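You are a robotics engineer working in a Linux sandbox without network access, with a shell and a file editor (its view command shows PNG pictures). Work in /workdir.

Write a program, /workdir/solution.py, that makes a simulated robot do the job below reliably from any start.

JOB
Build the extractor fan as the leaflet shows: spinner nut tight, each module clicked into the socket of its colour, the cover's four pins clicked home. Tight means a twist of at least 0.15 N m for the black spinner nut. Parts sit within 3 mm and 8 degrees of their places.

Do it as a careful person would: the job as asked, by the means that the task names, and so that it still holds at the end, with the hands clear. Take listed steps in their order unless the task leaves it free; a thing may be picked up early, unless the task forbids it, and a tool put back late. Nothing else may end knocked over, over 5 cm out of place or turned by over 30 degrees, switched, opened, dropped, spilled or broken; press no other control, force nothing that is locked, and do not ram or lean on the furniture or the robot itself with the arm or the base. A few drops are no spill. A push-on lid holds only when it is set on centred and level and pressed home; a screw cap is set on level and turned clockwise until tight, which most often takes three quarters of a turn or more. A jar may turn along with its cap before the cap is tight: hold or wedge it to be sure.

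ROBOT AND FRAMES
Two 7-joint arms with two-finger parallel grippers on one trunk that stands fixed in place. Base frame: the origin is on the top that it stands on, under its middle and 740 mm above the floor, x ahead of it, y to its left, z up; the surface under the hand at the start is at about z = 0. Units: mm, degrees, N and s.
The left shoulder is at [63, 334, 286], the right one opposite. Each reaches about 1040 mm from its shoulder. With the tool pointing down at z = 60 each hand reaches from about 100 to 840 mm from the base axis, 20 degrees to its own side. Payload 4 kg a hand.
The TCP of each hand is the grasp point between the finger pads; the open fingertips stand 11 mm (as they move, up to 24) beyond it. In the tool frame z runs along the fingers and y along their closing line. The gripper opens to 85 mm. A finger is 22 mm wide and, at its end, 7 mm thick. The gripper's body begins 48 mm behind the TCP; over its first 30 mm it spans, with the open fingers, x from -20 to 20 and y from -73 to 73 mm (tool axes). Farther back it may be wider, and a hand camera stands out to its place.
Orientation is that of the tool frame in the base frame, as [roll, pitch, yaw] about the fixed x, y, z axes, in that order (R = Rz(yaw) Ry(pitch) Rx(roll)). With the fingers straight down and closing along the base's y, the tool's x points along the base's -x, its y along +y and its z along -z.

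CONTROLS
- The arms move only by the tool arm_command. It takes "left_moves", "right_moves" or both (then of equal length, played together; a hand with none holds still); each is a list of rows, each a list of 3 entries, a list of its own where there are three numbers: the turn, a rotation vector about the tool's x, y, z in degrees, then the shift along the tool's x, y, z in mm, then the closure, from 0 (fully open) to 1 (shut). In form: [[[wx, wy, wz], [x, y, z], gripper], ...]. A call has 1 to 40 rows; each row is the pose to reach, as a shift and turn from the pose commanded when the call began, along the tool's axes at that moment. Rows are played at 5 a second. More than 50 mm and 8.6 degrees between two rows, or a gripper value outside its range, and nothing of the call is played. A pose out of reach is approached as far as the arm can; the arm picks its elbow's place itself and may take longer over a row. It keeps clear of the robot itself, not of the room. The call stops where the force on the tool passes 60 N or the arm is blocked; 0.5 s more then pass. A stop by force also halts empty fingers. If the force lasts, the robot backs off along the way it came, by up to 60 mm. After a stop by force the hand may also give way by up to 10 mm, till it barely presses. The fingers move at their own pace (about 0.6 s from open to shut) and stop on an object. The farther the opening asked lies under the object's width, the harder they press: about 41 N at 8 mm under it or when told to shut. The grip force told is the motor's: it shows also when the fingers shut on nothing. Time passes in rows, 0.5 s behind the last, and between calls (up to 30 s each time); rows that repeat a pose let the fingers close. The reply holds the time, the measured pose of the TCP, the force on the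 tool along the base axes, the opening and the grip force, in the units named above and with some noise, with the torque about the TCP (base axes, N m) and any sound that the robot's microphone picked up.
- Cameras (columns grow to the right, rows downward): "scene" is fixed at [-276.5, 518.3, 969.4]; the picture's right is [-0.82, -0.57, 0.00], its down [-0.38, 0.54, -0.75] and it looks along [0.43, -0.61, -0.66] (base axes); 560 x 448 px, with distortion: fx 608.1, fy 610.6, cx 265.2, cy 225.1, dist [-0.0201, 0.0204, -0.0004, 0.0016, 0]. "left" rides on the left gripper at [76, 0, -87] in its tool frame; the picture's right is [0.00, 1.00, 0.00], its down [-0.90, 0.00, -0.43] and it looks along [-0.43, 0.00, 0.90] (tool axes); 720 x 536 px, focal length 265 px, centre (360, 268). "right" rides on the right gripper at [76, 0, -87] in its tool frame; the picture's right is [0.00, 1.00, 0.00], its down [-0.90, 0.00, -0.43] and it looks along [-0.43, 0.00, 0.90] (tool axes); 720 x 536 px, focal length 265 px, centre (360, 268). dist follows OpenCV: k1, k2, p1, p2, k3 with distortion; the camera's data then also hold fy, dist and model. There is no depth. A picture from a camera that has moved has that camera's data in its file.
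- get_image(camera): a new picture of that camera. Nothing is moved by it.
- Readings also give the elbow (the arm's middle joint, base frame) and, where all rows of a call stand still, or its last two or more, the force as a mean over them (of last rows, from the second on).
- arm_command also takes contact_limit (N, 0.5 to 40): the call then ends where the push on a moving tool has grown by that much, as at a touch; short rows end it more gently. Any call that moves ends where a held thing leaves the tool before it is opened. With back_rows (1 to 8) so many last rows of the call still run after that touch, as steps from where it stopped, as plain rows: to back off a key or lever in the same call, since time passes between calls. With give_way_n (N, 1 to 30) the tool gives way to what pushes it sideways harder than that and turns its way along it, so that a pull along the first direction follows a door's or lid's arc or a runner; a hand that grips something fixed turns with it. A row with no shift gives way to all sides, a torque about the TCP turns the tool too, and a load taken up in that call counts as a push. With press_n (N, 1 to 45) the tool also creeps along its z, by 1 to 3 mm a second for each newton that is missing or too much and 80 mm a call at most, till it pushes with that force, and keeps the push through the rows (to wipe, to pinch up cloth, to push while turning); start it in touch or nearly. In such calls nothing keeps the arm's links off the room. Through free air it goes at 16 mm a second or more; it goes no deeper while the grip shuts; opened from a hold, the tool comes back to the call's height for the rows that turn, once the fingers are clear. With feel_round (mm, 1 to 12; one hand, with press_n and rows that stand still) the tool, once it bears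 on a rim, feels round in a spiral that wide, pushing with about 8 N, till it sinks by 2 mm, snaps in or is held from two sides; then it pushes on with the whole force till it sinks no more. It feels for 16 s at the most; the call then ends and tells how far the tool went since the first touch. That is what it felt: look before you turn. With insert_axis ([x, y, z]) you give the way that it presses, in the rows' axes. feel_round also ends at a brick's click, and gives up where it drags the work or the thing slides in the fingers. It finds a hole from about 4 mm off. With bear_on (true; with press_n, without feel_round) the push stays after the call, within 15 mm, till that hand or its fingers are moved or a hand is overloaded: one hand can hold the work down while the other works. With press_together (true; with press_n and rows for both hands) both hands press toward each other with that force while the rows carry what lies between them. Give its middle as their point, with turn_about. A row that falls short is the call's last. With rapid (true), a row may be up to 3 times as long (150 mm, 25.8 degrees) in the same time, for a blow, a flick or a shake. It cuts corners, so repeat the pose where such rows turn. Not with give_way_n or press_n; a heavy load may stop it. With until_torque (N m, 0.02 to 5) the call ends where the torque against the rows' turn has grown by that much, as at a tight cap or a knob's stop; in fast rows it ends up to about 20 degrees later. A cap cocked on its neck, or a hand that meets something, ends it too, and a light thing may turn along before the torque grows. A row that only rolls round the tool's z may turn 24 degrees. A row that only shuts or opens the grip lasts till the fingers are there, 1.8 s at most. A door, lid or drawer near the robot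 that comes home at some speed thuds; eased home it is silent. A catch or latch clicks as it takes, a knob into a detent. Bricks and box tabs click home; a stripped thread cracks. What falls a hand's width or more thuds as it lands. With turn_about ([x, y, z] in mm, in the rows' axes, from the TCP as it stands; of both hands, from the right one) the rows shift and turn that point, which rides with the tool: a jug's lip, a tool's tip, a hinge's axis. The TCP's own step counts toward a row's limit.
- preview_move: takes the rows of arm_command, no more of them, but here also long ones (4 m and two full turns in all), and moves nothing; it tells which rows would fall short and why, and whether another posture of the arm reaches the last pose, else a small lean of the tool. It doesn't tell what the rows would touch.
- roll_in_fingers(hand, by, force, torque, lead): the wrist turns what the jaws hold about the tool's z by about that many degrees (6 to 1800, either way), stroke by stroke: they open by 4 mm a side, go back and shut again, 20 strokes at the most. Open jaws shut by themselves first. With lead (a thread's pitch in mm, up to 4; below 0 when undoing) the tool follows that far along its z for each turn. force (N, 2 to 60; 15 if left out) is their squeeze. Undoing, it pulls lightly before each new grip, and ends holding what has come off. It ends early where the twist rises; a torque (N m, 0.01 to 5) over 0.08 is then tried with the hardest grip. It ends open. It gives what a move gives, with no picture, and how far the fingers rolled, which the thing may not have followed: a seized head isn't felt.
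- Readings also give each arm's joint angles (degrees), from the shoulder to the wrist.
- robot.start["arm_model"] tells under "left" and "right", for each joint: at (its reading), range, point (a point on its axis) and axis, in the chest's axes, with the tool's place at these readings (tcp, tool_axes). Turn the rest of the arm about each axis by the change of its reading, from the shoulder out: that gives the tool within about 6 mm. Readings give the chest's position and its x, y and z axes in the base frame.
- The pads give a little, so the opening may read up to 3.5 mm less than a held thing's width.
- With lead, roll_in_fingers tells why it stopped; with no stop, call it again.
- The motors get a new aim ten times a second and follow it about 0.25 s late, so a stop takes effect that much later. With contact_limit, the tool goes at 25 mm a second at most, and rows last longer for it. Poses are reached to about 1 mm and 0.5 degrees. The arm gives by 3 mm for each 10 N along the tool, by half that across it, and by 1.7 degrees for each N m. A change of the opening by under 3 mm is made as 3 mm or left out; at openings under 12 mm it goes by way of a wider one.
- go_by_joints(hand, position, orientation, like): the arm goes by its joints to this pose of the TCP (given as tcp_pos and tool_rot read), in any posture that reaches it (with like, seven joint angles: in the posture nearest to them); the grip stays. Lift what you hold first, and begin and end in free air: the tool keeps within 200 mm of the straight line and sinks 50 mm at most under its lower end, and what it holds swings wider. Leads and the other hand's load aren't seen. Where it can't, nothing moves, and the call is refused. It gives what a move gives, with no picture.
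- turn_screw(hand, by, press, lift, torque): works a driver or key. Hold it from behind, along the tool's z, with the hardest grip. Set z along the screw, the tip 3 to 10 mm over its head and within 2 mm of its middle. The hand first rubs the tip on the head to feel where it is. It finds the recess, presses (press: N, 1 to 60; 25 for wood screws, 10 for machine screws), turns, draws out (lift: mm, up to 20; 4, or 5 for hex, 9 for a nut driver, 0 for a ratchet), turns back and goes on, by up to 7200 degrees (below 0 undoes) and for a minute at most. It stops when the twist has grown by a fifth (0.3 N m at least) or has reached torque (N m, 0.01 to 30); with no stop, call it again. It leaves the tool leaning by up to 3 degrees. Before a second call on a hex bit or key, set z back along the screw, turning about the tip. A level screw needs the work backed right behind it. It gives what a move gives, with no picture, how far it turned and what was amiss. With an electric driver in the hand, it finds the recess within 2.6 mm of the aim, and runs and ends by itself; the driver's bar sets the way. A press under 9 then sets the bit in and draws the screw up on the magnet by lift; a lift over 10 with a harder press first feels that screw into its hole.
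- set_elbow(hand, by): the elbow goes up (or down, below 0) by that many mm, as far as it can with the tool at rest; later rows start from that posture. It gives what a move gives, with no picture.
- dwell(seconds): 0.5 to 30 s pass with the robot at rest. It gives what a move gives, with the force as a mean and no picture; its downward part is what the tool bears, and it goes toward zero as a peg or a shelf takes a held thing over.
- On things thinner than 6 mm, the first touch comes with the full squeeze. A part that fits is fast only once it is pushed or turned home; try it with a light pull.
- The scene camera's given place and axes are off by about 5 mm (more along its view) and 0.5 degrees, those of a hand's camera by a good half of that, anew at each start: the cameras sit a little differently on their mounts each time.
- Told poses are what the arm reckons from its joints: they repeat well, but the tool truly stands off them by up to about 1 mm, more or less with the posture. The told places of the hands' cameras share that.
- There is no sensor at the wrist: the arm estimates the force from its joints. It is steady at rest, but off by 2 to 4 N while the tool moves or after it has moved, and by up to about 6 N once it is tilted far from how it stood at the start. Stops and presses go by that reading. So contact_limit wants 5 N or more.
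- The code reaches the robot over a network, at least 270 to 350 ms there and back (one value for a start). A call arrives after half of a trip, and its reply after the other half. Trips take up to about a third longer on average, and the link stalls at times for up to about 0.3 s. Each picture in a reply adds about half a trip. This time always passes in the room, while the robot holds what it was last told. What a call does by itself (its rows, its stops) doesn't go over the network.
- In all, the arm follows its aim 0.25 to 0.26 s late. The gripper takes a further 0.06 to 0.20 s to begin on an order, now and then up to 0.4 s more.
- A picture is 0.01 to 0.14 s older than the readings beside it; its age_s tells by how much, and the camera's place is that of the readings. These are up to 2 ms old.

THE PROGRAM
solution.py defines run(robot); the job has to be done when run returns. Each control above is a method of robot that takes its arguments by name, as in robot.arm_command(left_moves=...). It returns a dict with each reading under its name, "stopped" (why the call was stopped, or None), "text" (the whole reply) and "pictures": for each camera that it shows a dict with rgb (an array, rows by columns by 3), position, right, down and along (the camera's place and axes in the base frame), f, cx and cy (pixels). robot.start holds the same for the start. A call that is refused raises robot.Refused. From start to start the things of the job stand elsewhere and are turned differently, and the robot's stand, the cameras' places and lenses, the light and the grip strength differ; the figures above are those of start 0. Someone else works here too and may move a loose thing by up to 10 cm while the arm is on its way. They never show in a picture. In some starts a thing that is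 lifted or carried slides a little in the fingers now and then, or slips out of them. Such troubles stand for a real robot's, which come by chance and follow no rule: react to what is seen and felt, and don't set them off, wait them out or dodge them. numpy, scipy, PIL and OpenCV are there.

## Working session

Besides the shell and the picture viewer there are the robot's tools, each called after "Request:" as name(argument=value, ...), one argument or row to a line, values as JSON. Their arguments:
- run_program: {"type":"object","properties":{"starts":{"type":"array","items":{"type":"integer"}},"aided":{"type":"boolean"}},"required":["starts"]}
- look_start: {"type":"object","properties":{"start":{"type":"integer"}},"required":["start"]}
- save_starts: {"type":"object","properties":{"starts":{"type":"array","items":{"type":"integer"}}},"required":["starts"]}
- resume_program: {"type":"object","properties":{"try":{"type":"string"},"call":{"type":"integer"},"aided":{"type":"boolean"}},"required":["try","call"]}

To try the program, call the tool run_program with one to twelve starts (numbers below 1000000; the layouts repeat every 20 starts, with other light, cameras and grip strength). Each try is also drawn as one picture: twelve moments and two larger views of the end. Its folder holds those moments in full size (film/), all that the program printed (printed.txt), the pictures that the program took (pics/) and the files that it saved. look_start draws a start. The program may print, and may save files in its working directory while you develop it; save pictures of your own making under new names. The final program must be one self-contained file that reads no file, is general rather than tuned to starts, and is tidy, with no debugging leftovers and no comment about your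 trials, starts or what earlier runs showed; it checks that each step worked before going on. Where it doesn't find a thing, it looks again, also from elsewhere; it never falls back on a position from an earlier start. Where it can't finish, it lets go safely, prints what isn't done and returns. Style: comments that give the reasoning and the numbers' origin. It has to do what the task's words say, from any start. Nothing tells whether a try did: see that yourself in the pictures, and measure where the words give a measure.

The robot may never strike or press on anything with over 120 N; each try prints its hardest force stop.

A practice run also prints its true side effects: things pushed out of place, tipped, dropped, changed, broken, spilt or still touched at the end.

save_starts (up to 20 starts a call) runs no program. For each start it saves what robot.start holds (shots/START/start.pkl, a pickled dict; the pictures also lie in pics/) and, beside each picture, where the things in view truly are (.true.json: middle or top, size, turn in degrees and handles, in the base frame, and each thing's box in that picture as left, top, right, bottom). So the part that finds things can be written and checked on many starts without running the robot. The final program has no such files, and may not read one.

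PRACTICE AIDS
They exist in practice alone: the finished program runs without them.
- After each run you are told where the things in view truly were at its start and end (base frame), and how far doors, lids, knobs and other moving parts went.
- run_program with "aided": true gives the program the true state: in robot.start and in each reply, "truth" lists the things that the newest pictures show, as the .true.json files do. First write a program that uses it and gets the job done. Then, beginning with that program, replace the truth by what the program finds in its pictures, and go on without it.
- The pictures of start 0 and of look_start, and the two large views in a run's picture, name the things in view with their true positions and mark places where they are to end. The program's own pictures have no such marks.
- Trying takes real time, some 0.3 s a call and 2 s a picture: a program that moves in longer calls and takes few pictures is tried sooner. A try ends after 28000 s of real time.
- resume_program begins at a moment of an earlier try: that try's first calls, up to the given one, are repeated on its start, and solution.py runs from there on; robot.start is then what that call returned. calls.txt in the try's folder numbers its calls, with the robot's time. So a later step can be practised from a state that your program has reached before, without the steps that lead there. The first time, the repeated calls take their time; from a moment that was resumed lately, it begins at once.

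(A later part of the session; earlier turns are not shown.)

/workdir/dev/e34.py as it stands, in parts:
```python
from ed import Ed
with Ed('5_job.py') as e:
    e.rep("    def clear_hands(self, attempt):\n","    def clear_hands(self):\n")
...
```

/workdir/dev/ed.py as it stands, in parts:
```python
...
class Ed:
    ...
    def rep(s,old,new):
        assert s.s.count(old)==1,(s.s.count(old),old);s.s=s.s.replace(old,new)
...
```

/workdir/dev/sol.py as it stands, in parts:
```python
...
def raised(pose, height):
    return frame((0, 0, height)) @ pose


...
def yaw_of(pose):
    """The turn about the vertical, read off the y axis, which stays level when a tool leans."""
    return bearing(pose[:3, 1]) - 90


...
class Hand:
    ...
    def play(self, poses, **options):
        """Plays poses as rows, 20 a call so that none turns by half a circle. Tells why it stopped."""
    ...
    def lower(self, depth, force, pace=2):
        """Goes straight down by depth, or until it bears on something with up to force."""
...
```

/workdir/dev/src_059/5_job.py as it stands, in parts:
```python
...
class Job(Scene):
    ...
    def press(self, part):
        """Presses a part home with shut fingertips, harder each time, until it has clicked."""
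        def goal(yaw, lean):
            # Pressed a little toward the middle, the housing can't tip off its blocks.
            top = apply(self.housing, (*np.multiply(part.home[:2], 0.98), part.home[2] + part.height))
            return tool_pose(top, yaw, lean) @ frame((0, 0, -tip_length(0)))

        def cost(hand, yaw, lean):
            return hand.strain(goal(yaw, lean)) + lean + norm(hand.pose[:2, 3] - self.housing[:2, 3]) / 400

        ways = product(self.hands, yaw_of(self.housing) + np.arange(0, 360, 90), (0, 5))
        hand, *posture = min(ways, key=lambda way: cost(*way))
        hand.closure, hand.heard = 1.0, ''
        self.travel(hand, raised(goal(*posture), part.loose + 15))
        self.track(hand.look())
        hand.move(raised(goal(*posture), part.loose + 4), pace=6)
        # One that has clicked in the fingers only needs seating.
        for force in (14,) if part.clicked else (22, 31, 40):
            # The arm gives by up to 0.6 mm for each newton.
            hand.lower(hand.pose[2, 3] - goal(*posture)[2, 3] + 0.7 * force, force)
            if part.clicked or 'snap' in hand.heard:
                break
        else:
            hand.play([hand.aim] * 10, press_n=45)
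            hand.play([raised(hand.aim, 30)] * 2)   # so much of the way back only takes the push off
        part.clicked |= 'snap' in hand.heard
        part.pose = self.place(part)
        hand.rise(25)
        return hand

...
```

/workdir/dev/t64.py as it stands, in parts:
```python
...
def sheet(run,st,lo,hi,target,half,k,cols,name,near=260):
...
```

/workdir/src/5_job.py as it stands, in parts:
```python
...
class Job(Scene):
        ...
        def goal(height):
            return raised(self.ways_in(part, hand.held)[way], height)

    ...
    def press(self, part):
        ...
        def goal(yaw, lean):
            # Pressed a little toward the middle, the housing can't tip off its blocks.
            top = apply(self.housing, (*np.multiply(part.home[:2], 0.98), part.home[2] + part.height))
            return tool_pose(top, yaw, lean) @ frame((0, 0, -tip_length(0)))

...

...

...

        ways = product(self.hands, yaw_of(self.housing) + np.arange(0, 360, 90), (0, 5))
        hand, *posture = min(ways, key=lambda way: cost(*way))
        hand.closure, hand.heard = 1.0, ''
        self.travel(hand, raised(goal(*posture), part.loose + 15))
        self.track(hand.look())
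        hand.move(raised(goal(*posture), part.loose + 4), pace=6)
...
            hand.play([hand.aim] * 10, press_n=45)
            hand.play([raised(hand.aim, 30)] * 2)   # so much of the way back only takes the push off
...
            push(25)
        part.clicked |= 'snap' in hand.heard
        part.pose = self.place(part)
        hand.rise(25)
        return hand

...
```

```bash
cd /workdir; d=$(ls -d runs/06*_start517 | tail -1); cut -c1-700 $d/printed.txt; cut -c1-210 $d/log.txt | grep '^#'; d=$(ls -d runs/06*_start515 | tail -1); grep -E "take|set_in|press|bring|module:" $d/log.txt | cut -c1-190 | head -40
```

```text
START time_s: 742.9
left_tcp_pos: [331.2, -211.2, 131.1]
left_tool ['time_s: 742.9', 'left_tcp_pos: [331.2, -211.2, 131.1]', 'left_tool_rot: [-179.9, -0.5, -91.3]', 'left_wrist_force: [-3.4, 1.4, -0.4]', 'left_moment: [-0.08, -0.47, -0.01]', 'left_grip_width: 0.0', 'left_finger_force: 26.4', "left joints allow a turn about the tool's z of: [180.0, -230.0]", 'heard: snap', "stopped in row 14 (left hand): the force on the tool changed by as much as was asked; the commanded pose now lies on the row's line, as far along as the tool got"]
[('louvred f', [267.0, -210.0, 79.0], 0), ('grey push', [332.0, -212.0, 92.0], 1), ('louvred f', [267.0, -210.0, 79.0], 0), ('grey push', [332.0, -212.0, 92.0], 1)]
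14 [ 330.6 -210.7  129.5] ''
[('louvred f', [267.0, -210.0, 79.0], 0), ('grey push', [332.0, -212.0, 92.0], 1), ('louvred f', [267.0, -210.0, 79.0], 0), ('grey push', [332.0, -212.0, 92.0], 1)]
22 [ 330.8 -210.9  128.3] ''
[('louvred f', [267.0, -210.0, 79.0], 0), ('grey push', [332.0, -212.0, 90.0], 1), ('louvred f', [267.0, -210.0, 79.0], 0), ('grey push', [332.0, -212.0, 90.0], 1)]
31 [ 331.6 -211.7  128.1] ''
[('louvred f', [267.0, -210.0, 79.0], 0), ('grey push', [332.0, -212.0, 90.0], 1), ('louvred f', [267.0, -210.0, 79.0], 0), ('grey push', [332.0, -212.0, 90.0], 1)]
40 [ 332.1 -211.6  127.9] ''
[('louvred f', [267.0, -211.0, 79.0], 0), ('grey push', [332.0, -213.0, 90.0], 0), ('louvred f', [267.0, -211.0, 79.0], 0), ('grey push', [332.0, -213.0, 90.0], 0)]
[21] real 76 cpu 1 fitted 0
#1 744.0 l _run<run<<module> [331.0, -210.7, 131.9] y89 w0.0 F[-3.8, 0.9, 0.3] q[56, 50, -16, 64, 13, 68, 20]  
#2 745.3 l move<rise<_run [330.8, -210.9, 138.2] y89 w0.0 F[-2.2, 1.7, -1.5] q[56, 49, -16, 64, 13, 69, 20]  
#5 749.5 l lower<_run<run [330.6, -210.7, 129.5] y89 w0.0 F[-3.4, 1.3, 2.6] q[56, 50, -16, 64, 13, 68, 20] 14 stopped in row 9 (left hand): touch
#6 750.8 l move<rise<_run [331.3, -211.4, 135.9] y89 w0.0 F[-3.0, 0.6, -0.1] q[56, 50, -16, 64, 13, 68, 20]  
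#9 755.3 l lower<_run<run [330.8, -210.9, 128.3] y89 w0.0 F[-4.4, 0.9, 2.5] q[56, 50, -16, 64, 13, 68, 20] 22 stopped in row 12 (left hand): touch
#10 756.6 l move<rise<_run [331.7, -211.8, 134.0] y89 w0.0 F[-3.0, 1.2, -1.1] q[56, 50, -16, 64, 13, 68, 20]  
#13 761.4 l lower<_run<run [331.6, -211.7, 128.1] y89 w0.0 F[-3.4, 4.0, 3.5] q[56, 50, -16, 64, 13, 68, 20] 31 stopped in row 13 (left hand): touch
#14 762.7 l move<rise<_run [331.8, -211.5, 133.6] y89 w0.0 F[-2.8, 2.9, -0.2] q[56, 50, -16, 64, 13, 68, 20]  
#17 768.3 l lower<_run<run [332.1, -211.6, 127.9] y89 w0.0 F[-2.9, 3.4, 3.2] q[56, 50, -16, 64, 13, 67, 20] 40 stopped in row 18 (left hand): touch
#18 769.5 l move<rise<_run [331.1, -211.6, 133.4] y89 w0.0 F[-1.4, 0.6, 0.1] q[56, 50, -16, 64, 13, 68, 20]  
#21 773.0 l move<rise<_run [331.4, -211.6, 173.3] y89 w0.0 F[-2.5, 1.4, 0.5] q[56, 48, -16, 60, 12, 74, 21]  
#69 885.0 l move<travel<take [220.3, -110.5, 74.2] y89 w32.3 F[-0.4, -0.6, 0.9] q[65, 38, -8, 100, 7, 42, 15]  
   fit take red n70 sup 1.00 shown 0.66 at [ 219.6 -117.8    8.7] yaw -0.7 tilt 0.0 moved [-0.1  0.  -0.9]
   fit take red n70 sup 1.00 shown 0.37 at [ 219.6 -117.8    8.7] yaw -0.9 tilt 0.0 moved [-0.1 -0.  -0. ]
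#71 887.0 l move<take<bring [220.0, -109.7, 65.4] y89 w32.3 F[-0.8, -0.1, 0.0] q[65, 39, -8, 100, 8, 41, 14]  
#72 889.0 l lower<take<bring [220.2, -109.8, 44.1] y89 w32.3 F[-0.3, -0.1, 0.7] q[65, 42, -7, 101, 8, 38, 14] 7 
#73 890.5 l open_to<take<bring [220.2, -109.8, 44.6] y89 w17.9 F[-0.2, -0.2, 1.2] q[65, 42, -7, 101, 8, 38, 14]  
#74 892.4 l move<take<bring [219.7, -106.7, 66.7] y89 w17.9 F[-1.1, 0.5, -1.2] q[64, 39, -8, 101, 8, 41, 14]  
#75 895.4 l move<travel<set_in [203.8, -253.5, 160.8] y86 w17.9 F[-0.1, 1.7, -0.5] q[72, 47, -9, 63, 6, 70, 14]  
#76 898.2 l lower<travel<set_in [203.8, -253.0, 111.5] y86 w17.9 F[-1.8, -0.7, 1.7] q[72, 50, -9, 67, 7, 64, 13] 12 
#78 900.4 l move<set_in<bring [205.8, -254.8, 103.3] y87 w17.9 F[-1.2, 0.1, 1.0] q[72, 51, -8, 67, 7, 63, 12]  
#80 902.4 l move<set_in<bring [205.7, -254.9, 100.4] y87 w17.9 F[-0.6, 0.4, 0.9] q[72, 51, -8, 67, 7, 63, 12]  
#81 904.3 l lower<set_in<bring [205.9, -255.0, 94.6] y87 w17.9 F[-0.7, 1.9, 6.9] q[72, 51, -8, 67, 8, 62, 12] 7 
#82 905.3 l lower<set_in<bring [205.9, -255.0, 94.6] y87 w17.9 F[-0.2, -0.4, 1.2] q[72, 51, -8, 67, 8, 62, 12]  
#83 907.9 l lower<bring<fit_part [205.9, -255.7, 93.4] y87 w17.9 F[-0.6, -0.3, -0.1] q[72, 51, -8, 67, 8, 62, 12] 15 stopped in row 8 (left hand): touch
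#84 909.6 l open_to<let_go<bring [205.9, -255.8, 93.3] y87 w31.7 F[-0.3, -1.3, -0.5] q[72, 51, -8, 67, 8, 62, 12]  
#86 913.0 l move<travel<press [206.7, -261.3, 125.1] y87 w0.0 F[-0.8, 0.4, -0.4] q[72, 50, -9, 63, 7, 67, 12]  
#88 915.1 l move<press<fit_part [207.8, -262.8, 113.2] y87 w0.0 F[-0.7, 1.0, 1.3] q[72, 51, -9, 64, 8, 66, 12]  
#89 918.6 l lower<press<fit_part [208.9, -263.0, 106.3] y87 w0.0 F[0.5, 1.4, 0.3] q[72, 52, -9, 64, 8, 65, 12] 22 stopped in row 13 (left hand): touch
#90 922.0 l lower<press<fit_part [205.1, -262.5, 102.9] y87 w0.0 F[-2.0, 0.8, 1.0] q[72, 52, -9, 64, 8, 65, 12] 31 heard: snap stopped in row 13 (left hand): touch
#91 923.8 l move<rise<press [207.3, -262.9, 127.8] y87 w0.0 F[-0.5, 0.0, -1.1] q[72, 50, -9, 63, 8, 68, 12]  
#94 929.1 l move<travel<take [195.6, -84.3, 73.2] y90 w32.0 F[-1.1, 1.0, 0.0] q[66, 36, -8, 107, 8, 38, 12]  
   fit take green n95 sup 0.96 shown 1.00 at [195.8 -84.    9. ] yaw -0.1 tilt 0.0 moved [ 0.  -0.  -0.5]
   fit take green n95 sup 0.99 shown 1.00 at [195.8 -84.    9. ] yaw -0.1 tilt 0.0 moved [ 0. -0. -0.]
#96 931.1 l move<take<bring [195.4, -84.1, 65.2] y90 w32.0 F[-1.4, 0.3, 0.6] q[66, 36, -8, 107, 8, 37, 11]  
#97 933.1 l lower<take<bring [195.3, -83.8, 44.5] y90 w32.0 F[-1.2, -0.9, 1.7] q[66, 39, -8, 108, 8, 34, 11] 7 
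#98 934.8 l open_to<take<bring [195.3, -83.8, 44.8] y90 w17.9 F[-1.0, -0.9, 2.0] q[66, 39, -8, 108, 8, 34, 11]  
#99 936.7 l move<take<bring [195.5, -84.2, 66.7] y90 w17.9 F[-1.0, 1.3, -1.4] q[66, 36, -8, 107, 8, 37, 11]  
#100 940.3 l move<travel<set_in [322.1, -269.1, 161.0] y88 w17.9 F[-0.2, 0.2, 0.6] q[63, 55, -9, 46, 8, 79, 23]  
#101 943.3 l lower<travel<set_in [322.1, -268.5, 111.1] y88 w17.9 F[-0.5, 0.7, 0.8] q[63, 57, -9, 50, 8, 72, 22] 12 
#103 945.4 l move<set_in<bring [322.2, -268.9, 102.4] y88 w17.9 F[-1.3, -0.1, 1.4] q[63, 58, -9, 51, 8, 71, 22]  
#105 947.5 l move<set_in<bring [322.2, -269.1, 100.2] y88 w17.9 F[-1.1, 0.3, 1.0] q[63, 58, -9, 51, 8, 71, 22]  
#106 949.6 l lower<set_in<bring [322.0, -269.0, 94.6] y88 w17.9 F[0.0, 0.9, 3.0] q[63, 58, -9, 52, 8, 70, 22] 7 stopped in row 5 (left hand): touch
#107 952.2 l lower<bring<fit_part [322.0, -268.7, 92.1] y88 w17.9 F[-1.3, 1.6, 2.0] q[63, 58, -9, 52, 8, 70, 22] 15 stopped in row 8 (left hand): touch
#108 953.7 l open_to<let_go<bring [322.2, -269.0, 92.3] y88 w31.7 F[-0.9, 0.9, 1.6] q[63, 59, -9, 52, 8, 70, 22]  
#110 956.9 l move<travel<press [321.3, -267.8, 124.5] y88 w0.0 F[-0.1, -0.9, 0.5] q[63, 57, -9, 49, 8, 74, 22]  
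#112 959.0 l move<press<fit_part [321.3, -268.3, 113.1] y88 w0.0 F[-0.1, -0.9, 0.8] q[63, 58, -9, 49, 8, 74, 22]  
#113 962.6 l lower<press<fit_part [321.0, -268.4, 102.9] y88 w0.0 F[0.2, 0.2, 0.1] q[63, 58, -9, 50, 8, 72, 21] 22 heard: snap stopped in row 13 (left hand): touch
#114 964.2 l move<rise<press [321.1, -267.7, 127.8] y88 w0.0 F[0.3, 0.4, -0.1] q[63, 57, -9, 48, 8, 76, 22]  
```

```bash
cd /workdir/dev; python - <<'E'
from ed import Ed
with Ed('5_job.py') as e:
    e.rep('''        ways = product(self.hands, yaw_of(self.housing) + np.arange(0, 360, 90), (0, 5))
''','''        def proud():
            return hand.pose[2, 3] - goal(*posture)[2, 3]

        def push(force):
            hand.lower(proud() + 0.7 * force, force)    # the arm gives by up to 0.6 mm for each newton
            return part.clicked or 'snap' in hand.heard

        ways = product(self.hands, yaw_of(self.housing) + np.arange(0, 360, 90), (0, 5))
''')
    e.rep('''        # One that has clicked in the fingers only needs seating.
        for force in (14,) if part.clicked else (22, 31, 40):
            # The arm gives by up to 0.6 mm for each newton.
            hand.lower(hand.pose[2, 3] - goal(*posture)[2, 3] + 0.7 * force, force)
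            if part.clicked or 'snap' in hand.heard:
                break
        else:
            hand.play([hand.aim] * 10, press_n=45)
            hand.play([raised(hand.aim, 30)] * 2)   # so much of the way back only takes the push off
''','''        if not any(push(force) for force in (22, 31, 40)):
            hand.play([hand.aim] * 10, press_n=45)
            hand.play([raised(hand.aim, 30)] * 2)   # so much of the way back only takes the push off
        elif proud() > 1.5:     # the click can come 2 mm before the part is seated
            push(25)
''')
E
grep -E "recognised (pin|cover)|made out" ../runs/058_start331/log.txt | cut -c1-120 | head -20; grep -E " r (move<travel<take|open_to<take)" ../runs/058_start437/log.txt | cut -c1-90;  grep -E "^#[0-9]+ [0-9.]+ l open_to<take" ../runs/058_start437/log.txt | cut -c1-90; python - <<'E'
from t64 import *
sheet(58,331,0,248,(201,-400,30),80,280,5,'o.png',420)
E
```

```text
   recognised cover n31 at [ 331.2 -421.4   10.3] yaw -180.7 tilt 0
   recognised pin 1 n31 at [ 414.8 -103.5   10.8] yaw 0.8 tilt 0
   recognised pin 2 n66 at [ 198.7 -400.2   10.9] yaw -0.5 tilt 0
   recognised pin 3 n66 at [ 198.9 -445.5   10.9] yaw -1.1 tilt 0
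   recognised pin 4 n66 at [ 198.8 -355.    10.9] yaw 1.9 tilt 0
   made out green module n230 score 1.31 [290.6 -80.3  21.8] tilt 1 axis -44
#255 658.3 r move<travel<take [331.6, -419.3, 103.1] y-180 w48.3 F[0.3, -3.2, 1.4] q[-16, 
#259 664.1 r open_to<take<bring [332.1, -419.7, 75.9] y-180 w33.9 F[-0.5, -2.0, 2.4] q[-17
#329 793.7 r move<travel<take [205.7, -447.7, 79.7] y136 w32.0 F[0.5, -1.6, 2.9] q[-32, 26
#333 799.0 r open_to<take<bring [205.2, -448.1, 55.8] y136 w17.9 F[0.7, -2.3, 0.6] q[-33, 
#357 847.7 r move<travel<take [200.9, -490.0, 80.2] y152 w32.3 F[-1.1, -1.2, 0.7] q[-34, 2
#361 853.0 r open_to<take<bring [202.8, -490.2, 55.2] y152 w17.9 F[0.5, -2.8, 2.9] q[-36, 
#46 92.8 l open_to<take<bring [414.0, -9.3, 70.0] y120 w8.0 F[0.4, 0.8, -0.9] q[48, 40, 7,
#66 129.3 l open_to<take<bring [225.9, 59.7, 46.9] y120 w31.2 F[0.2, 0.5, 0.7] q[62, 30, 5
#86 164.9 l open_to<take<bring [414.3, -90.3, 36.6] y121 w25.6 F[0.2, 1.5, 0.3] q[52, 49, 
#149 470.5 l open_to<take<bring [244.3, -83.6, 45.5] y90 w17.9 F[0.3, 0.8, -2.0] q[56, 41,
#174 514.5 l open_to<take<bring [194.5, -83.0, 44.9] y91 w17.9 F[-0.3, 0.1, 0.5] q[62, 39,
#207 570.3 l open_to<take<bring [328.2, 23.7, 46.3] y90 w17.9 F[0.1, 1.7, 2.4] q[40, 37, -
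#231 612.6 l open_to<take<bring [194.5, -28.0, 45.6] y90 w17.9 F[1.2, -0.1, 0.9] q[60, 35,
#282 706.1 l open_to<take<bring [200.4, -354.6, 56.1] y59 w17.6 F[-1.6, 1.4, 0.7] q[68, 64
#306 749.7 l open_to<take<bring [203.2, -396.5, 56.8] y58 w17.6 F[-0.5, 0.0, -0.3] q[64, 6
```

View /workdir/dev/o.png

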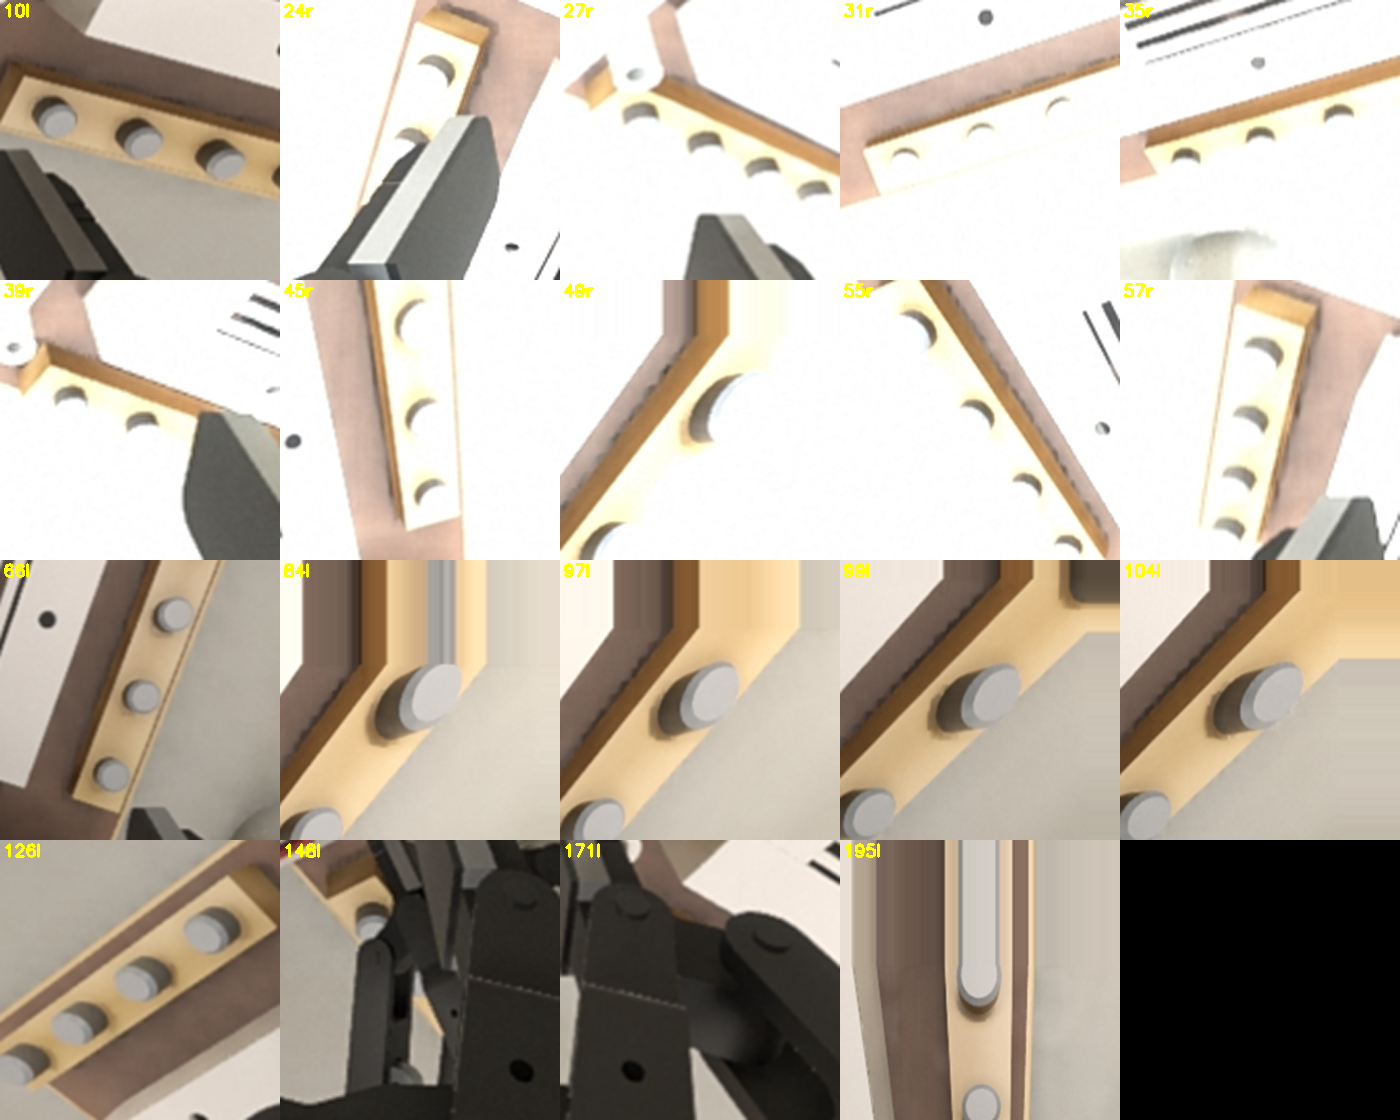

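```bash
cd /workdir; ls; wc -l src/*; cat dev/build.sh; diff -r src dev/src_059
```

```text
dev
pics
runs
shots
solution.py
src
start0
v
  145 src/1_geometry.py
  112 src/2_kit.py
  310 src/3_seeing.py
  257 src/4_hand.py
  741 src/5_job.py
 1565 total
#!/bin/bash
# build.sh [clean | RUNDIR CALL]
cd /workdir; cat src/[1-9]_*.py > dev/sol.py; cp dev/sol.py solution.py
if [ "$1" != clean ]; then cat dev/hook.py >> solution.py
 if [ -n "$2" ]; then echo "_RESUME=('$1',$2)" >> solution.py; else echo "_RESUME=None" >> solution.py; fi; fi
python -c "import solution" && wc -l solution.py
diff -r src/4_hand.py dev/src_059/4_hand.py
50,52c50
<     # A low, narrow part that stands beside something tall can be taken with one side of the pads.
<     shifts = (0, -8, 8) if (part.shape is NUT or not part.round) and not part.fallen else (0,)
<     for lean, turn, shift in product(leans, range(0, 360, 15 if part.round else 90), shifts):
---
>     for lean, turn in product(leans, range(0, 360, 15 if part.round else 90)):
55c53
<         if abs(side[2, 1]) > 0.45 or shift * lean > 0:
---
>         if abs(side[2, 1]) > 0.45:
59c57
<         tips = side @ frame((shift, 0, height), (0, 180 - against, 0))
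---
>         tips = side @ frame((0, 0, height), (0, 180 - against, 0))
62c60
<         yield abs(against) / 3 + 30 * abs(side[2, 1]) + 12 * futile + 0.7 * abs(shift), pose, width
---
>         yield abs(against) / 3 + 30 * abs(side[2, 1]) + 12 * futile, pose, width
diff -r src/5_job.py dev/src_059/5_job.py
425,428c425
<         # From the board, it is first drawn a little away from whatever made the grip lopsided.
<         standing = part.shape is not PIN and not part.fallen and part.pose[2, 3] < self.level + 5
<         aside = 0.4 * standing * (grip - part.pose)[:2, 3]
<         hand.move(*(frame((*aside, up)) @ hand.aim for up in (5, 22)), pace=6)
---
>         hand.rise(22, pace=6)
501,507d497
<         def proud():
<             return hand.pose[2, 3] - goal(*posture)[2, 3]
< 
<         def push(force):
<             hand.lower(proud() + 0.7 * force, force)    # the arm gives by up to 0.6 mm for each newton
<             return part.clicked or 'snap' in hand.heard
< 
514c504,510
<         if not any(push(force) for force in (22, 31, 40)):
---
>         # One that has clicked in the fingers only needs seating.
>         for force in (14,) if part.clicked else (22, 31, 40):
>             # The arm gives by up to 0.6 mm for each newton.
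>             hand.lower(hand.pose[2, 3] - goal(*posture)[2, 3] + 0.7 * force, force)
>             if part.clicked or 'snap' in hand.heard:
>                 break
>         else:
517,518d512
<         elif proud() > 1.5:     # the click can come 2 mm before the part is seated
<             push(25)
528,532d521
<         if norm(hand.held[:2, 3]) > 3 or abs(lean_against(hand.held)) > 5:
<             self.let_go(hand)       # it can be rolled only about the tool's axis, so it is gripped anew
<             yaw = hand.bearing(self.housing[:3, 3]) + 180
<             self.travel(hand, self.nut_grip(yaw, self.nut.loose + 20))
<             hand.move(self.nut_grip(yaw, self.nut.loose), pace=6)
```

```bash
cd /workdir; cat src/5_job.py | sed -n 1,380p
```

```text
# -------------------------------------------------------------------------------------- the job

GOOD = 0.6      # a thing counts as seen when this share of its outline lies on edges
TOUCH = 7       # N: the lightest push that stands out from the arm's own reading error
SPARE = 14      # the fingers open this much wider than what they go round
GIVE = 3.5      # the opening may read this much less than what is held
ATTEMPTS = 16   # for each part
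STROKE = 70     # degrees that a hand turns the nut at a time while the other stands beside it
SIDES = [(180, 25), (90, 25), (270, 25), (180, -35)]    # slanting views from all round: bearing, lean


def outside(corners, points):
    """How far each point lies outside the outline round some corners (below 0 inside)."""
    sides = ConvexHull(corners[:, :2]).equations
    return (points[..., :2] @ sides[:, :2].T + sides[:, 2]).max(-1)


def rectangle_round(points):
    return cv2.boxPoints(cv2.minAreaRect(np.float32(points)))


class Scene:
    """What is known of the table, and the looking that it takes."""

    def __init__(self, robot):
        self.hands = [Hand(robot, 'left'), Hand(robot, 'right')]
        self.parts = kit()
        self.motor, self.impeller, self.nut, *_, self.cover = self.parts[:-len(POSTS)]
        self.housing = self.rack = None     # their poses
        self.board = None                   # its corners
        self.level = 9.0                    # the board's top; a guess until the housing is measured

    # ---- what stands where

    def things(self, but=None):
        """All that is known to stand about, as (shape, pose)."""
        things = [(HOUSING, self.housing), (RACK, self.rack)]
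        for part in self.parts:
            carrier = next((hand for hand in self.hands if hand.load is part), None)
            if part is but:
                continue
            if carrier:
                things.append((part.shape, carrier.pose @ carrier.held))
            else:
                things.append((part.shape, part.pose if part.seat is None else self.housing @ part.seat))
        return [(shape, pose) for shape, pose in things if pose is not None]

    def over_ground(self, points):
        """The points' heights over the board or, beside it, the table."""
        return points[:, 2] - np.where(outside(self.board, points) < 0, self.level, 0)

    def room(self, pose, width, but=None):
        """The gap that a hand has to all around it when it comes down to a pose."""
        points = apply(pose, hand_points(width))
        # The table is free from the board to the arms. What stands on the other sides isn't looked
        # at; it is taken to rise as steeply as the leaflet does.
        free = np.vstack([self.board, [(self.hands[0].shoulder[0], y) for y in self.board[:, 1]]])
        gaps = [(points[:, 2] / 2 + 16 - outside(free, points)).min(),
                self.over_ground(apply(pose, BODY)).min()]
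        points = np.vstack([points + (0, 0, up) for up in (0, 15, 30)])
        return min(gaps + [shape.gap(apply(inv(where), points)) for shape, where in self.things(but)
                           if norm(where[:2, 3] - pose[:2, 3]) < 300])

    def place(self, part):
        """Where a part belongs. The shaft stands where the part before sits, within its play."""
        below = {self.impeller: self.motor, self.nut: self.impeller}.get(part)
        at = apply(below.seat, (0, 0, below.height))[:2] if below else part.home[:2]
        return self.housing @ frame((*at, part.home[2]))

    def misfit(self, part):
        """How far a part is from its place: sideways, upward, and in degrees."""
        off = inv(self.place(part)) @ part.pose
        turn = abs(wrap(yaw_of(off), part.period)) if part.period else 0
        return norm(off[:2, 3]), off[2, 3], max(turn, tilt_of(off))

    def free_spot(self, part):
        """The place on the board with the most room round it."""
        places = PLAN_PLACES[::10, ::10].reshape(-1, 2)
        places = places[outside(self.board, places) < -40]
        others = [(shape, inv(pose)) for shape, pose in self.things(but=part)]
        return max(places, key=lambda at: min([-outside(self.board, at)] + [
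            shape.gap(apply(back, [(*at, self.level + 10)])) for shape, back in others]))

    # ---- getting about

    def other(self, hand):
        return self.hands[hand is self.hands[0]]

    def make_way(self, hand, point):
        """Takes a hand off to its own side of a point; the robot doesn't keep the two hands apart."""
        if hand.outward * (hand.pose[1, 3] - point[1]) < 330:
            y = np.clip(point[1] + hand.outward * 410, hand.shoulder[1] - 500, hand.shoulder[1] + 500)
            self.travel(hand, hand.rest(y), alone=False)

    def travel(self, hand, goal, alone=True, wary=False):
        """Takes a hand up, over everything and down to a goal; the other makes way first."""
        if alone:
            self.make_way(self.other(hand), min((goal[:3, 3], apply(goal, (0, 0, -WRIST))),
                                                key=lambda point: hand.outward * point[1]))
        clear = self.level + PLATE_HEIGHT + BUILT_HEIGHT + 10
        over = hand.above(goal, clear)
        if near(hand.above(hand.pose, clear), over, 6, 6):
            hand.move(goal, pace=25)
            return
        if abs(hand.joints[2]) > 25:
            hand.move(hand.above(hand.pose, clear), pace=25)
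            hand.raise_elbow()
        hand.unwind()
        stops = [hand.above(hand.pose, clear), over]
        if any(hand.cramped(pose) for pose in hand.way(stops, 25)):     # turn the hand where there is room
            stops.insert(1, hand.rest(over[1, 3]))
        if not hand.load and not wary:
            hand.move(*stops, goal, pace=45)
            return
        hand.move(*stops, pace=25)
        if over[2, 3] > goal[2, 3] + 1 and hand.lower(over[2, 3] - goal[2, 3], 12, pace=5):
            hand.balked.append(goal)
            raise Setback(f'the {hand.side} hand met something on its way down')

    def look_at(self, target, distance, hand=None, around=180, lean=0, only=False):
        """A view of a point from about the given side and lean, by the given hand if it can."""
        # The camera's axis slants back toward the fingers; along this ray the point shows above them.
        ray = np.array([-np.sin(np.radians(9)), 0, np.cos(np.radians(9))])
        target, ways = np.asarray(target, float), []
        for one, turn, extra, farther in product([hand] if only else self.hands, range(-90, 91, 30),
                                                 range(-30, 31, 10), (1, 1.2, 1.5)):
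            pose = tool_pose(target, one.bearing(target) + around + turn, np.clip(lean + extra, -45, 40))
            pose = pose @ frame(-farther * distance * ray - CAMERA)
            reluctance = 5 * (one is not hand) if hand else norm(one.pose[:2, 3] - target[:2]) / 250
            ways.append((one.strain(pose) + abs(turn) / 25 + abs(extra) / 7 + 10 * farther + reluctance,
                         one, pose))
        for cost, one, pose in sorted(ways, key=lambda way: way[0]):
            if cost < np.inf and (self.board is None or self.room(pose, 60) > 5):
                try:
                    self.travel(one, pose)
                except Balk:
                    if not near(one.pose, pose, 30, 20):    # a picture from nearly there does as well
                        raise
                return one.look()
        raise Setback(f'no hand can look at {target.round()}')

    # ---- finding the housing

    def track(self, *views, leeway=5):
        """Updates the housing's pose, for it slides a little whenever it is worked on."""
        shape, within = (HOUSING, np.eye(4)) if self.cover.seat is None else (COVER, self.cover.seat)
        others = [thing for thing in self.things() if thing[0] not in (shape, HOUSING)]
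        match = fit(shape, self.housing @ within, views, (leeway, leeway, 1, 0, 0, 4),
                    (2 * leeway, 1.2 * leeway, 0.6 * leeway, 2), others)
        if match.support < GOOD:
            raise Setback('the housing is not where it was')
        self.housing = match.pose @ inv(within)

    def find_housing(self):
        """Searches the table in front of both arms, in the end with either camera."""
        for hand, around, y in product((None, *self.hands), (180, 110), (-200, 100, -450)):
            view = self.look_at((300, y, 0), 400, hand, around)
            for guess in spot_housing(view, self.level + PLATE_HEIGHT):
                match = fit(HOUSING, guess, [view], (8, 8, 4, 0, 0, 5), (8, 5, 3, 2))
                if match.support > GOOD:
                    self.housing = match.pose
                    return
        raise Setback('the housing was not found')

    def calibrate(self, hand):
        """Finds how the camera sits on its mount: seen from all sides, the housing must agree."""
        views = [self.look_at(self.housing[:3, 3], 200, hand, around, lean, only=True)
                 for around, lean in ((265, 0), (180, 25), (95, 0))]
        match = fit(HOUSING, self.housing, views, (8, 8, 5, 0, 0, 4), (10, 6, 4, 3, 2, 2),
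                    mount=(3, 3, 5, 0.4, 0.4, 0.4))
        if match.support < GOOD:
            raise Setback(f'the {hand.side} camera could not be calibrated')
        hand.mount, self.housing = hand.mount @ match.mount, match.pose
        self.level = self.housing[2, 3] - PLATE_HEIGHT

    def survey(self):
        """Finds the housing and the board, calibrates both cameras and notes where the parts are."""
        self.find_housing()
        views = []
        for hand in self.hands:
            self.calibrate(hand)
            views.append(self.look_at(self.housing[:3, 3] + (0, hand.outward * 190, 0), 300, hand))
        self.board = rectangle_round(spot_board(views, self.level))
        for view in views:
            self.note(view, self.parts)
        if self.cover.pose is not None:     # it may hide one end of the board
            self.board = rectangle_round([*self.board, *apply(self.cover.pose, COVER.corners)[:, :2]])
        self.search(self.parts)
        row = [part.pose[:2, 3] for part in self.parts if part.shape is PIN and part.pose is not None]
        if len(row) == len(POSTS):      # the rack runs along the pins
            along = max((pin - row[0] for pin in row), key=norm)
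            self.rack = frame((*np.mean(row, axis=0), self.level), (0, 0, bearing(along)))

    # ---- finding the parts

    def recognise(self, view, part, expected=None):
        """The part's pose if a view shows it standing on the board or in the rack, or None."""
        shape, level = (PIN_IN_RACK, self.level + 2) if part.shape is PIN else (part.shape, self.level)
        others = [thing for thing in self.things(but=part)
                  if thing[0] is not RACK or shape is not PIN_IN_RACK]
        best, found = -np.inf, None
        for guess in spot_part(view, part, level, outside(self.board, PLAN_PLACES) < 10):
            if any(other.gap(apply(inv(where) @ guess, [part.middle])) < 3 for other, where in others):
                continue
            close = [thing for thing in others if norm(thing[1][:2, 3] - guess[:2, 3]) < 200]
            match = fit(shape, guess, [view], (6, 6, 1, 0, 0, 15), (8, 6, 4, 2.5, 2), close)
            # The pins are all alike; the one meant is the nearest.
            score = match.support - (0 if expected is None else norm((guess - expected)[:2, 3]) / 100)
            if (match.shown > 0.6 and match.support > GOOD + 0.1 and score > best
                    and view.shows_colour(shape, match.pose, close, part.colour)):
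                best, found = score, match.pose
        return found

    def plausibility(self, views, part, match, others):
        """How well a part's fitted pose agrees with the views and with what it can rest on."""
        corners, tilt = apply(match.pose, part.shape.corners), tilt_of(match.pose)
        placed = norm((match.pose - self.place(part))[:2, 3]) < 12
        gaps = [self.over_ground(corners).min()]
        for other, where in others:     # it can reach into another thing only at a hole for it
            gap = other.gap(apply(inv(where), corners))
            gaps.append(max(gap, 0) if tilt < 35 and (placed or other is RACK) else gap)
        score = match.overall * min(1, 0.5 + match.shown) - 0.04 * max(0, abs(min(gaps)) - 2)
        # Its two ends look much alike, so it counts that it stands upright, or as it was left.
        score += 0.05 * (tilt < 10)
        if part.pose is not None and norm((part.pose - match.pose)[:2, 3]) < 25:
            score += 0.1 * (part.pose[:3, 2] @ match.pose[:3, 2] > 0.8)
        if not part.round:      # a module
            score += 0.2 * lettering(views, part, match.pose)
        elif part.shape is PIN and tilt < 35:
            stem = fit(UPTURNED_STEM, match.pose, views, (1, 1, 1, 0, 0, 0), (3, 2), others)
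            score -= 0.5 * (stem.overall > GOOD)
        return score

    def make_out(self, views, part, region):
        """How sure it is that several views show the part, any way up in a region, and its pose."""
        others = self.things(but=part)
        guesses = [raised(self.place(part), up) for up in {0, part.loose, part.entry}]
        if part is self.cover:
            guesses += [guess for view, pose in product(views, [*guesses, frame((0, 0, self.level))])
                        for guess in spot_part(view, part, pose[2, 3], region)]
        else:
            levels = np.arange(6, self.level + PLATE_HEIGHT + BUILT_HEIGHT, 8)
            ground = sum((where[2, 3] + COVER_TOP) * (outside(apply(where, other.corners), PLAN_PLACES) < 0)
                         for other, where in others if other is COVER)
            guesses += spot_fallen(views, part, levels, region, ground)
        if part.pose is not None:
            guesses.append(part.pose)
        twins = [apply(where, part.middle) for other, where in others if other is part.shape]
        best, found = 0, None
        for guess in guesses:
            middle = apply(guess, part.middle)
            if not plan_value(region, middle) or any(norm(twin - middle) < 14 for twin in twins):
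                continue
            close = [thing for thing in others if norm(thing[1][:2, 3] - guess[:2, 3]) < 170]
            match = fit(part.shape, guess, views, (5, 5, 5, 10, 10, 20), (9, 6, 3.5, 2), close,
                        frame(middle))
            score = self.plausibility(views, part, match, close)
            if score > best and sum(view.shows_colour(part.shape, match.pose, close, part.colour)
                                    for view in views) > 1:
                best, found = score, match.pose
        return best, found

    def examine(self, part):
        """Makes out from all sides how a part lies that has been handled. Gives the region looked at."""
        target = apply(part.pose, part.middle)
        if norm(target[:2] - self.housing[:2, 3]) < 110:
            target[2] = max(target[2], self.housing[2, 3] + 20)
        # One hand takes all the views, for the two arms disagree by a millimetre or two.
        hand = min(self.hands, key=lambda hand: norm(hand.shoulder - target))
        views = []
        for side in SIDES:
            with suppress(Setback):     # close to the trunk, one side may be out of reach
                views.append(self.look_at(target, 190 + part.patches[0][1], hand, *side, only=True))
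        region = norm(PLAN_PLACES - target[:2], axis=-1) < 90
        score, pose = self.make_out(views, part, region) if len(views) > 1 else (0, None)
        part.pose = pose if score > GOOD - 0.1 else None    # on the grey table, a pin shows only faintly
        return region

    def note(self, view, parts):
        for part in parts:
            if part.pose is None:
                part.pose = self.recognise(view, part)

    def search(self, parts):
        """Looks over the whole board for missing parts, stretch by stretch. Gives each stretch's views."""
        middle = self.board.mean(0)
        length = max(np.diff(self.board[:3], axis=0), key=norm)
        stretches = {share: [] for share in (-0.35, 0, 0.35)}
        for (around, lean), share in product(SIDES, stretches):
            if any(part.pose is None for part in parts):
                view = self.look_at((*(middle + share * length), self.level), 300, None, around, lean / 2)
                stretches[share].append(view)
                self.note(view, parts)
        return stretches.values()

    def sight(self, part):
        """Finds a part anew, for it may have been moved or have fallen. Gives a close view of it."""
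        unseen = outside(self.board, PLAN_PLACES) < 200
        for _ in range(4):
            stretches = self.search([part])
            if part.pose is None:
                part.upset = True
                _, part.pose = max((self.make_out(views, part, unseen) for views in stretches),
                                   key=lambda seen: seen[0])
            if part.pose is not None and part.upset:
                unseen &= ~self.examine(part)
            if part.pose is not None:
                expected = apply(part.pose, (0, 0, part.height))
                view = self.look_at(expected, 215, self.best_grip(part)[0], only=True)
                if part.upset:
                    return view
                part.pose = self.recognise(view, part, part.pose)
                if part.pose is not None and norm(part.pose[:2, 3] - expected[:2]) < 50:
                    return view
        raise Setback(f'the {part.name} was not found')

    def inspect(self, hand, *parts):
        """Measures from two viewpoints how parts sit in their places."""
        top = apply(self.place(parts[0]), (0, 0, parts[0].height))
        at_hand = norm(hand.pose[:2, 3] - top[:2]) < 30
        views = [hand.look() if at_hand else self.look_at(top, 190, hand, around=240),
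                 self.look_at(top, 190, hand, lean=15)]
        if self.cover not in parts:
            self.track(*views)
        for part in parts:
            others = [] if part is self.cover else self.things(but=part)
            match = fit(part.shape, part.pose, views, (2, 2, 3, 2, 2, 8), (9, 6, 4, 2.5, 2), others)
            if match.support < GOOD - 0.1:
                raise Setback(f'the {part.name} is not seen in its place')
            part.pose = match.pose


class Job(Scene):
    """The handwork."""

    # ---- choosing a grip

    def ways_in(self, part, held):
        """The tool poses that put a held part in its place. It keeps its turn as far as it can."""
        place = self.place(part)
        if part.period:
            off = yaw_of(part.pose) - yaw_of(place)
            lead = 2.5 * (part is self.impeller)    # the nut will drag it back by about as much
            return [spun(place, off - wrap(off, part.period) + lead) @ inv(held)]
        return [spun(place, yaw) @ inv(held) for yaw in range(0, 360, 15)]

    def ways_down(self, part, held, spot):
        """The tool poses that stand a held part on a spot of the board, or else lay it on its side."""
        lean = lean_against(held)
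        if part.shape is PIN or not UPRIGHT[0] < lean < UPRIGHT[1]:
            lean = np.clip(lean - np.copysign(90, lean), -55, 40)
        points = np.vstack([apply(held, part.shape.corners), *finger_corners(max(part.widths))])
        poses = [tool_pose((*spot, 0), yaw, lean) for yaw in range(0, 360, 15)]
        return [raised(pose, self.level - apply(pose, points)[:, 2].min()) for pose in poses]

    def weigh_grips(self, part, pose, spot):
        """The best way to take a part from a pose to its place or, if fallen, a spot: (cost, grip)."""
        there, best = replace(part, pose=pose), (np.inf, None)
        for (cost, grip, width), hand in product(sorted(grips(there), key=lambda way: way[0]), self.hands):
            held = inv(grip) @ pose
            cost += hand.strain(grip)
            if cost < best[0]:
                cost += max(0, 8 - self.room(grip, width + SPARE, but=part)) ** 2 / 4
            if cost < best[0]:
                ways = self.ways_in(there, held) if there.goes_in(held) else self.ways_down(part, held, spot)
                cost += min(map(hand.strain, ways))
            if cost < best[0]:
                best = (cost, (hand, grip, width))
        return best

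    def best_grip(self, part):
        """The hand, tool pose and width by which a part is best taken."""
        _, way = self.weigh_grips(part, part.pose, self.free_spot(part) if part.fallen else None)
        if way is None:
            raise Setback(f'the {part.name} is out of reach')
        return way

    def awkwardness(self, hand, pose):
        """How ill a tool pose suits a hand with its load."""
        return hand.strain(pose) + max(0, 8 - self.room(pose, hand.width + SPARE, hand.load))
```

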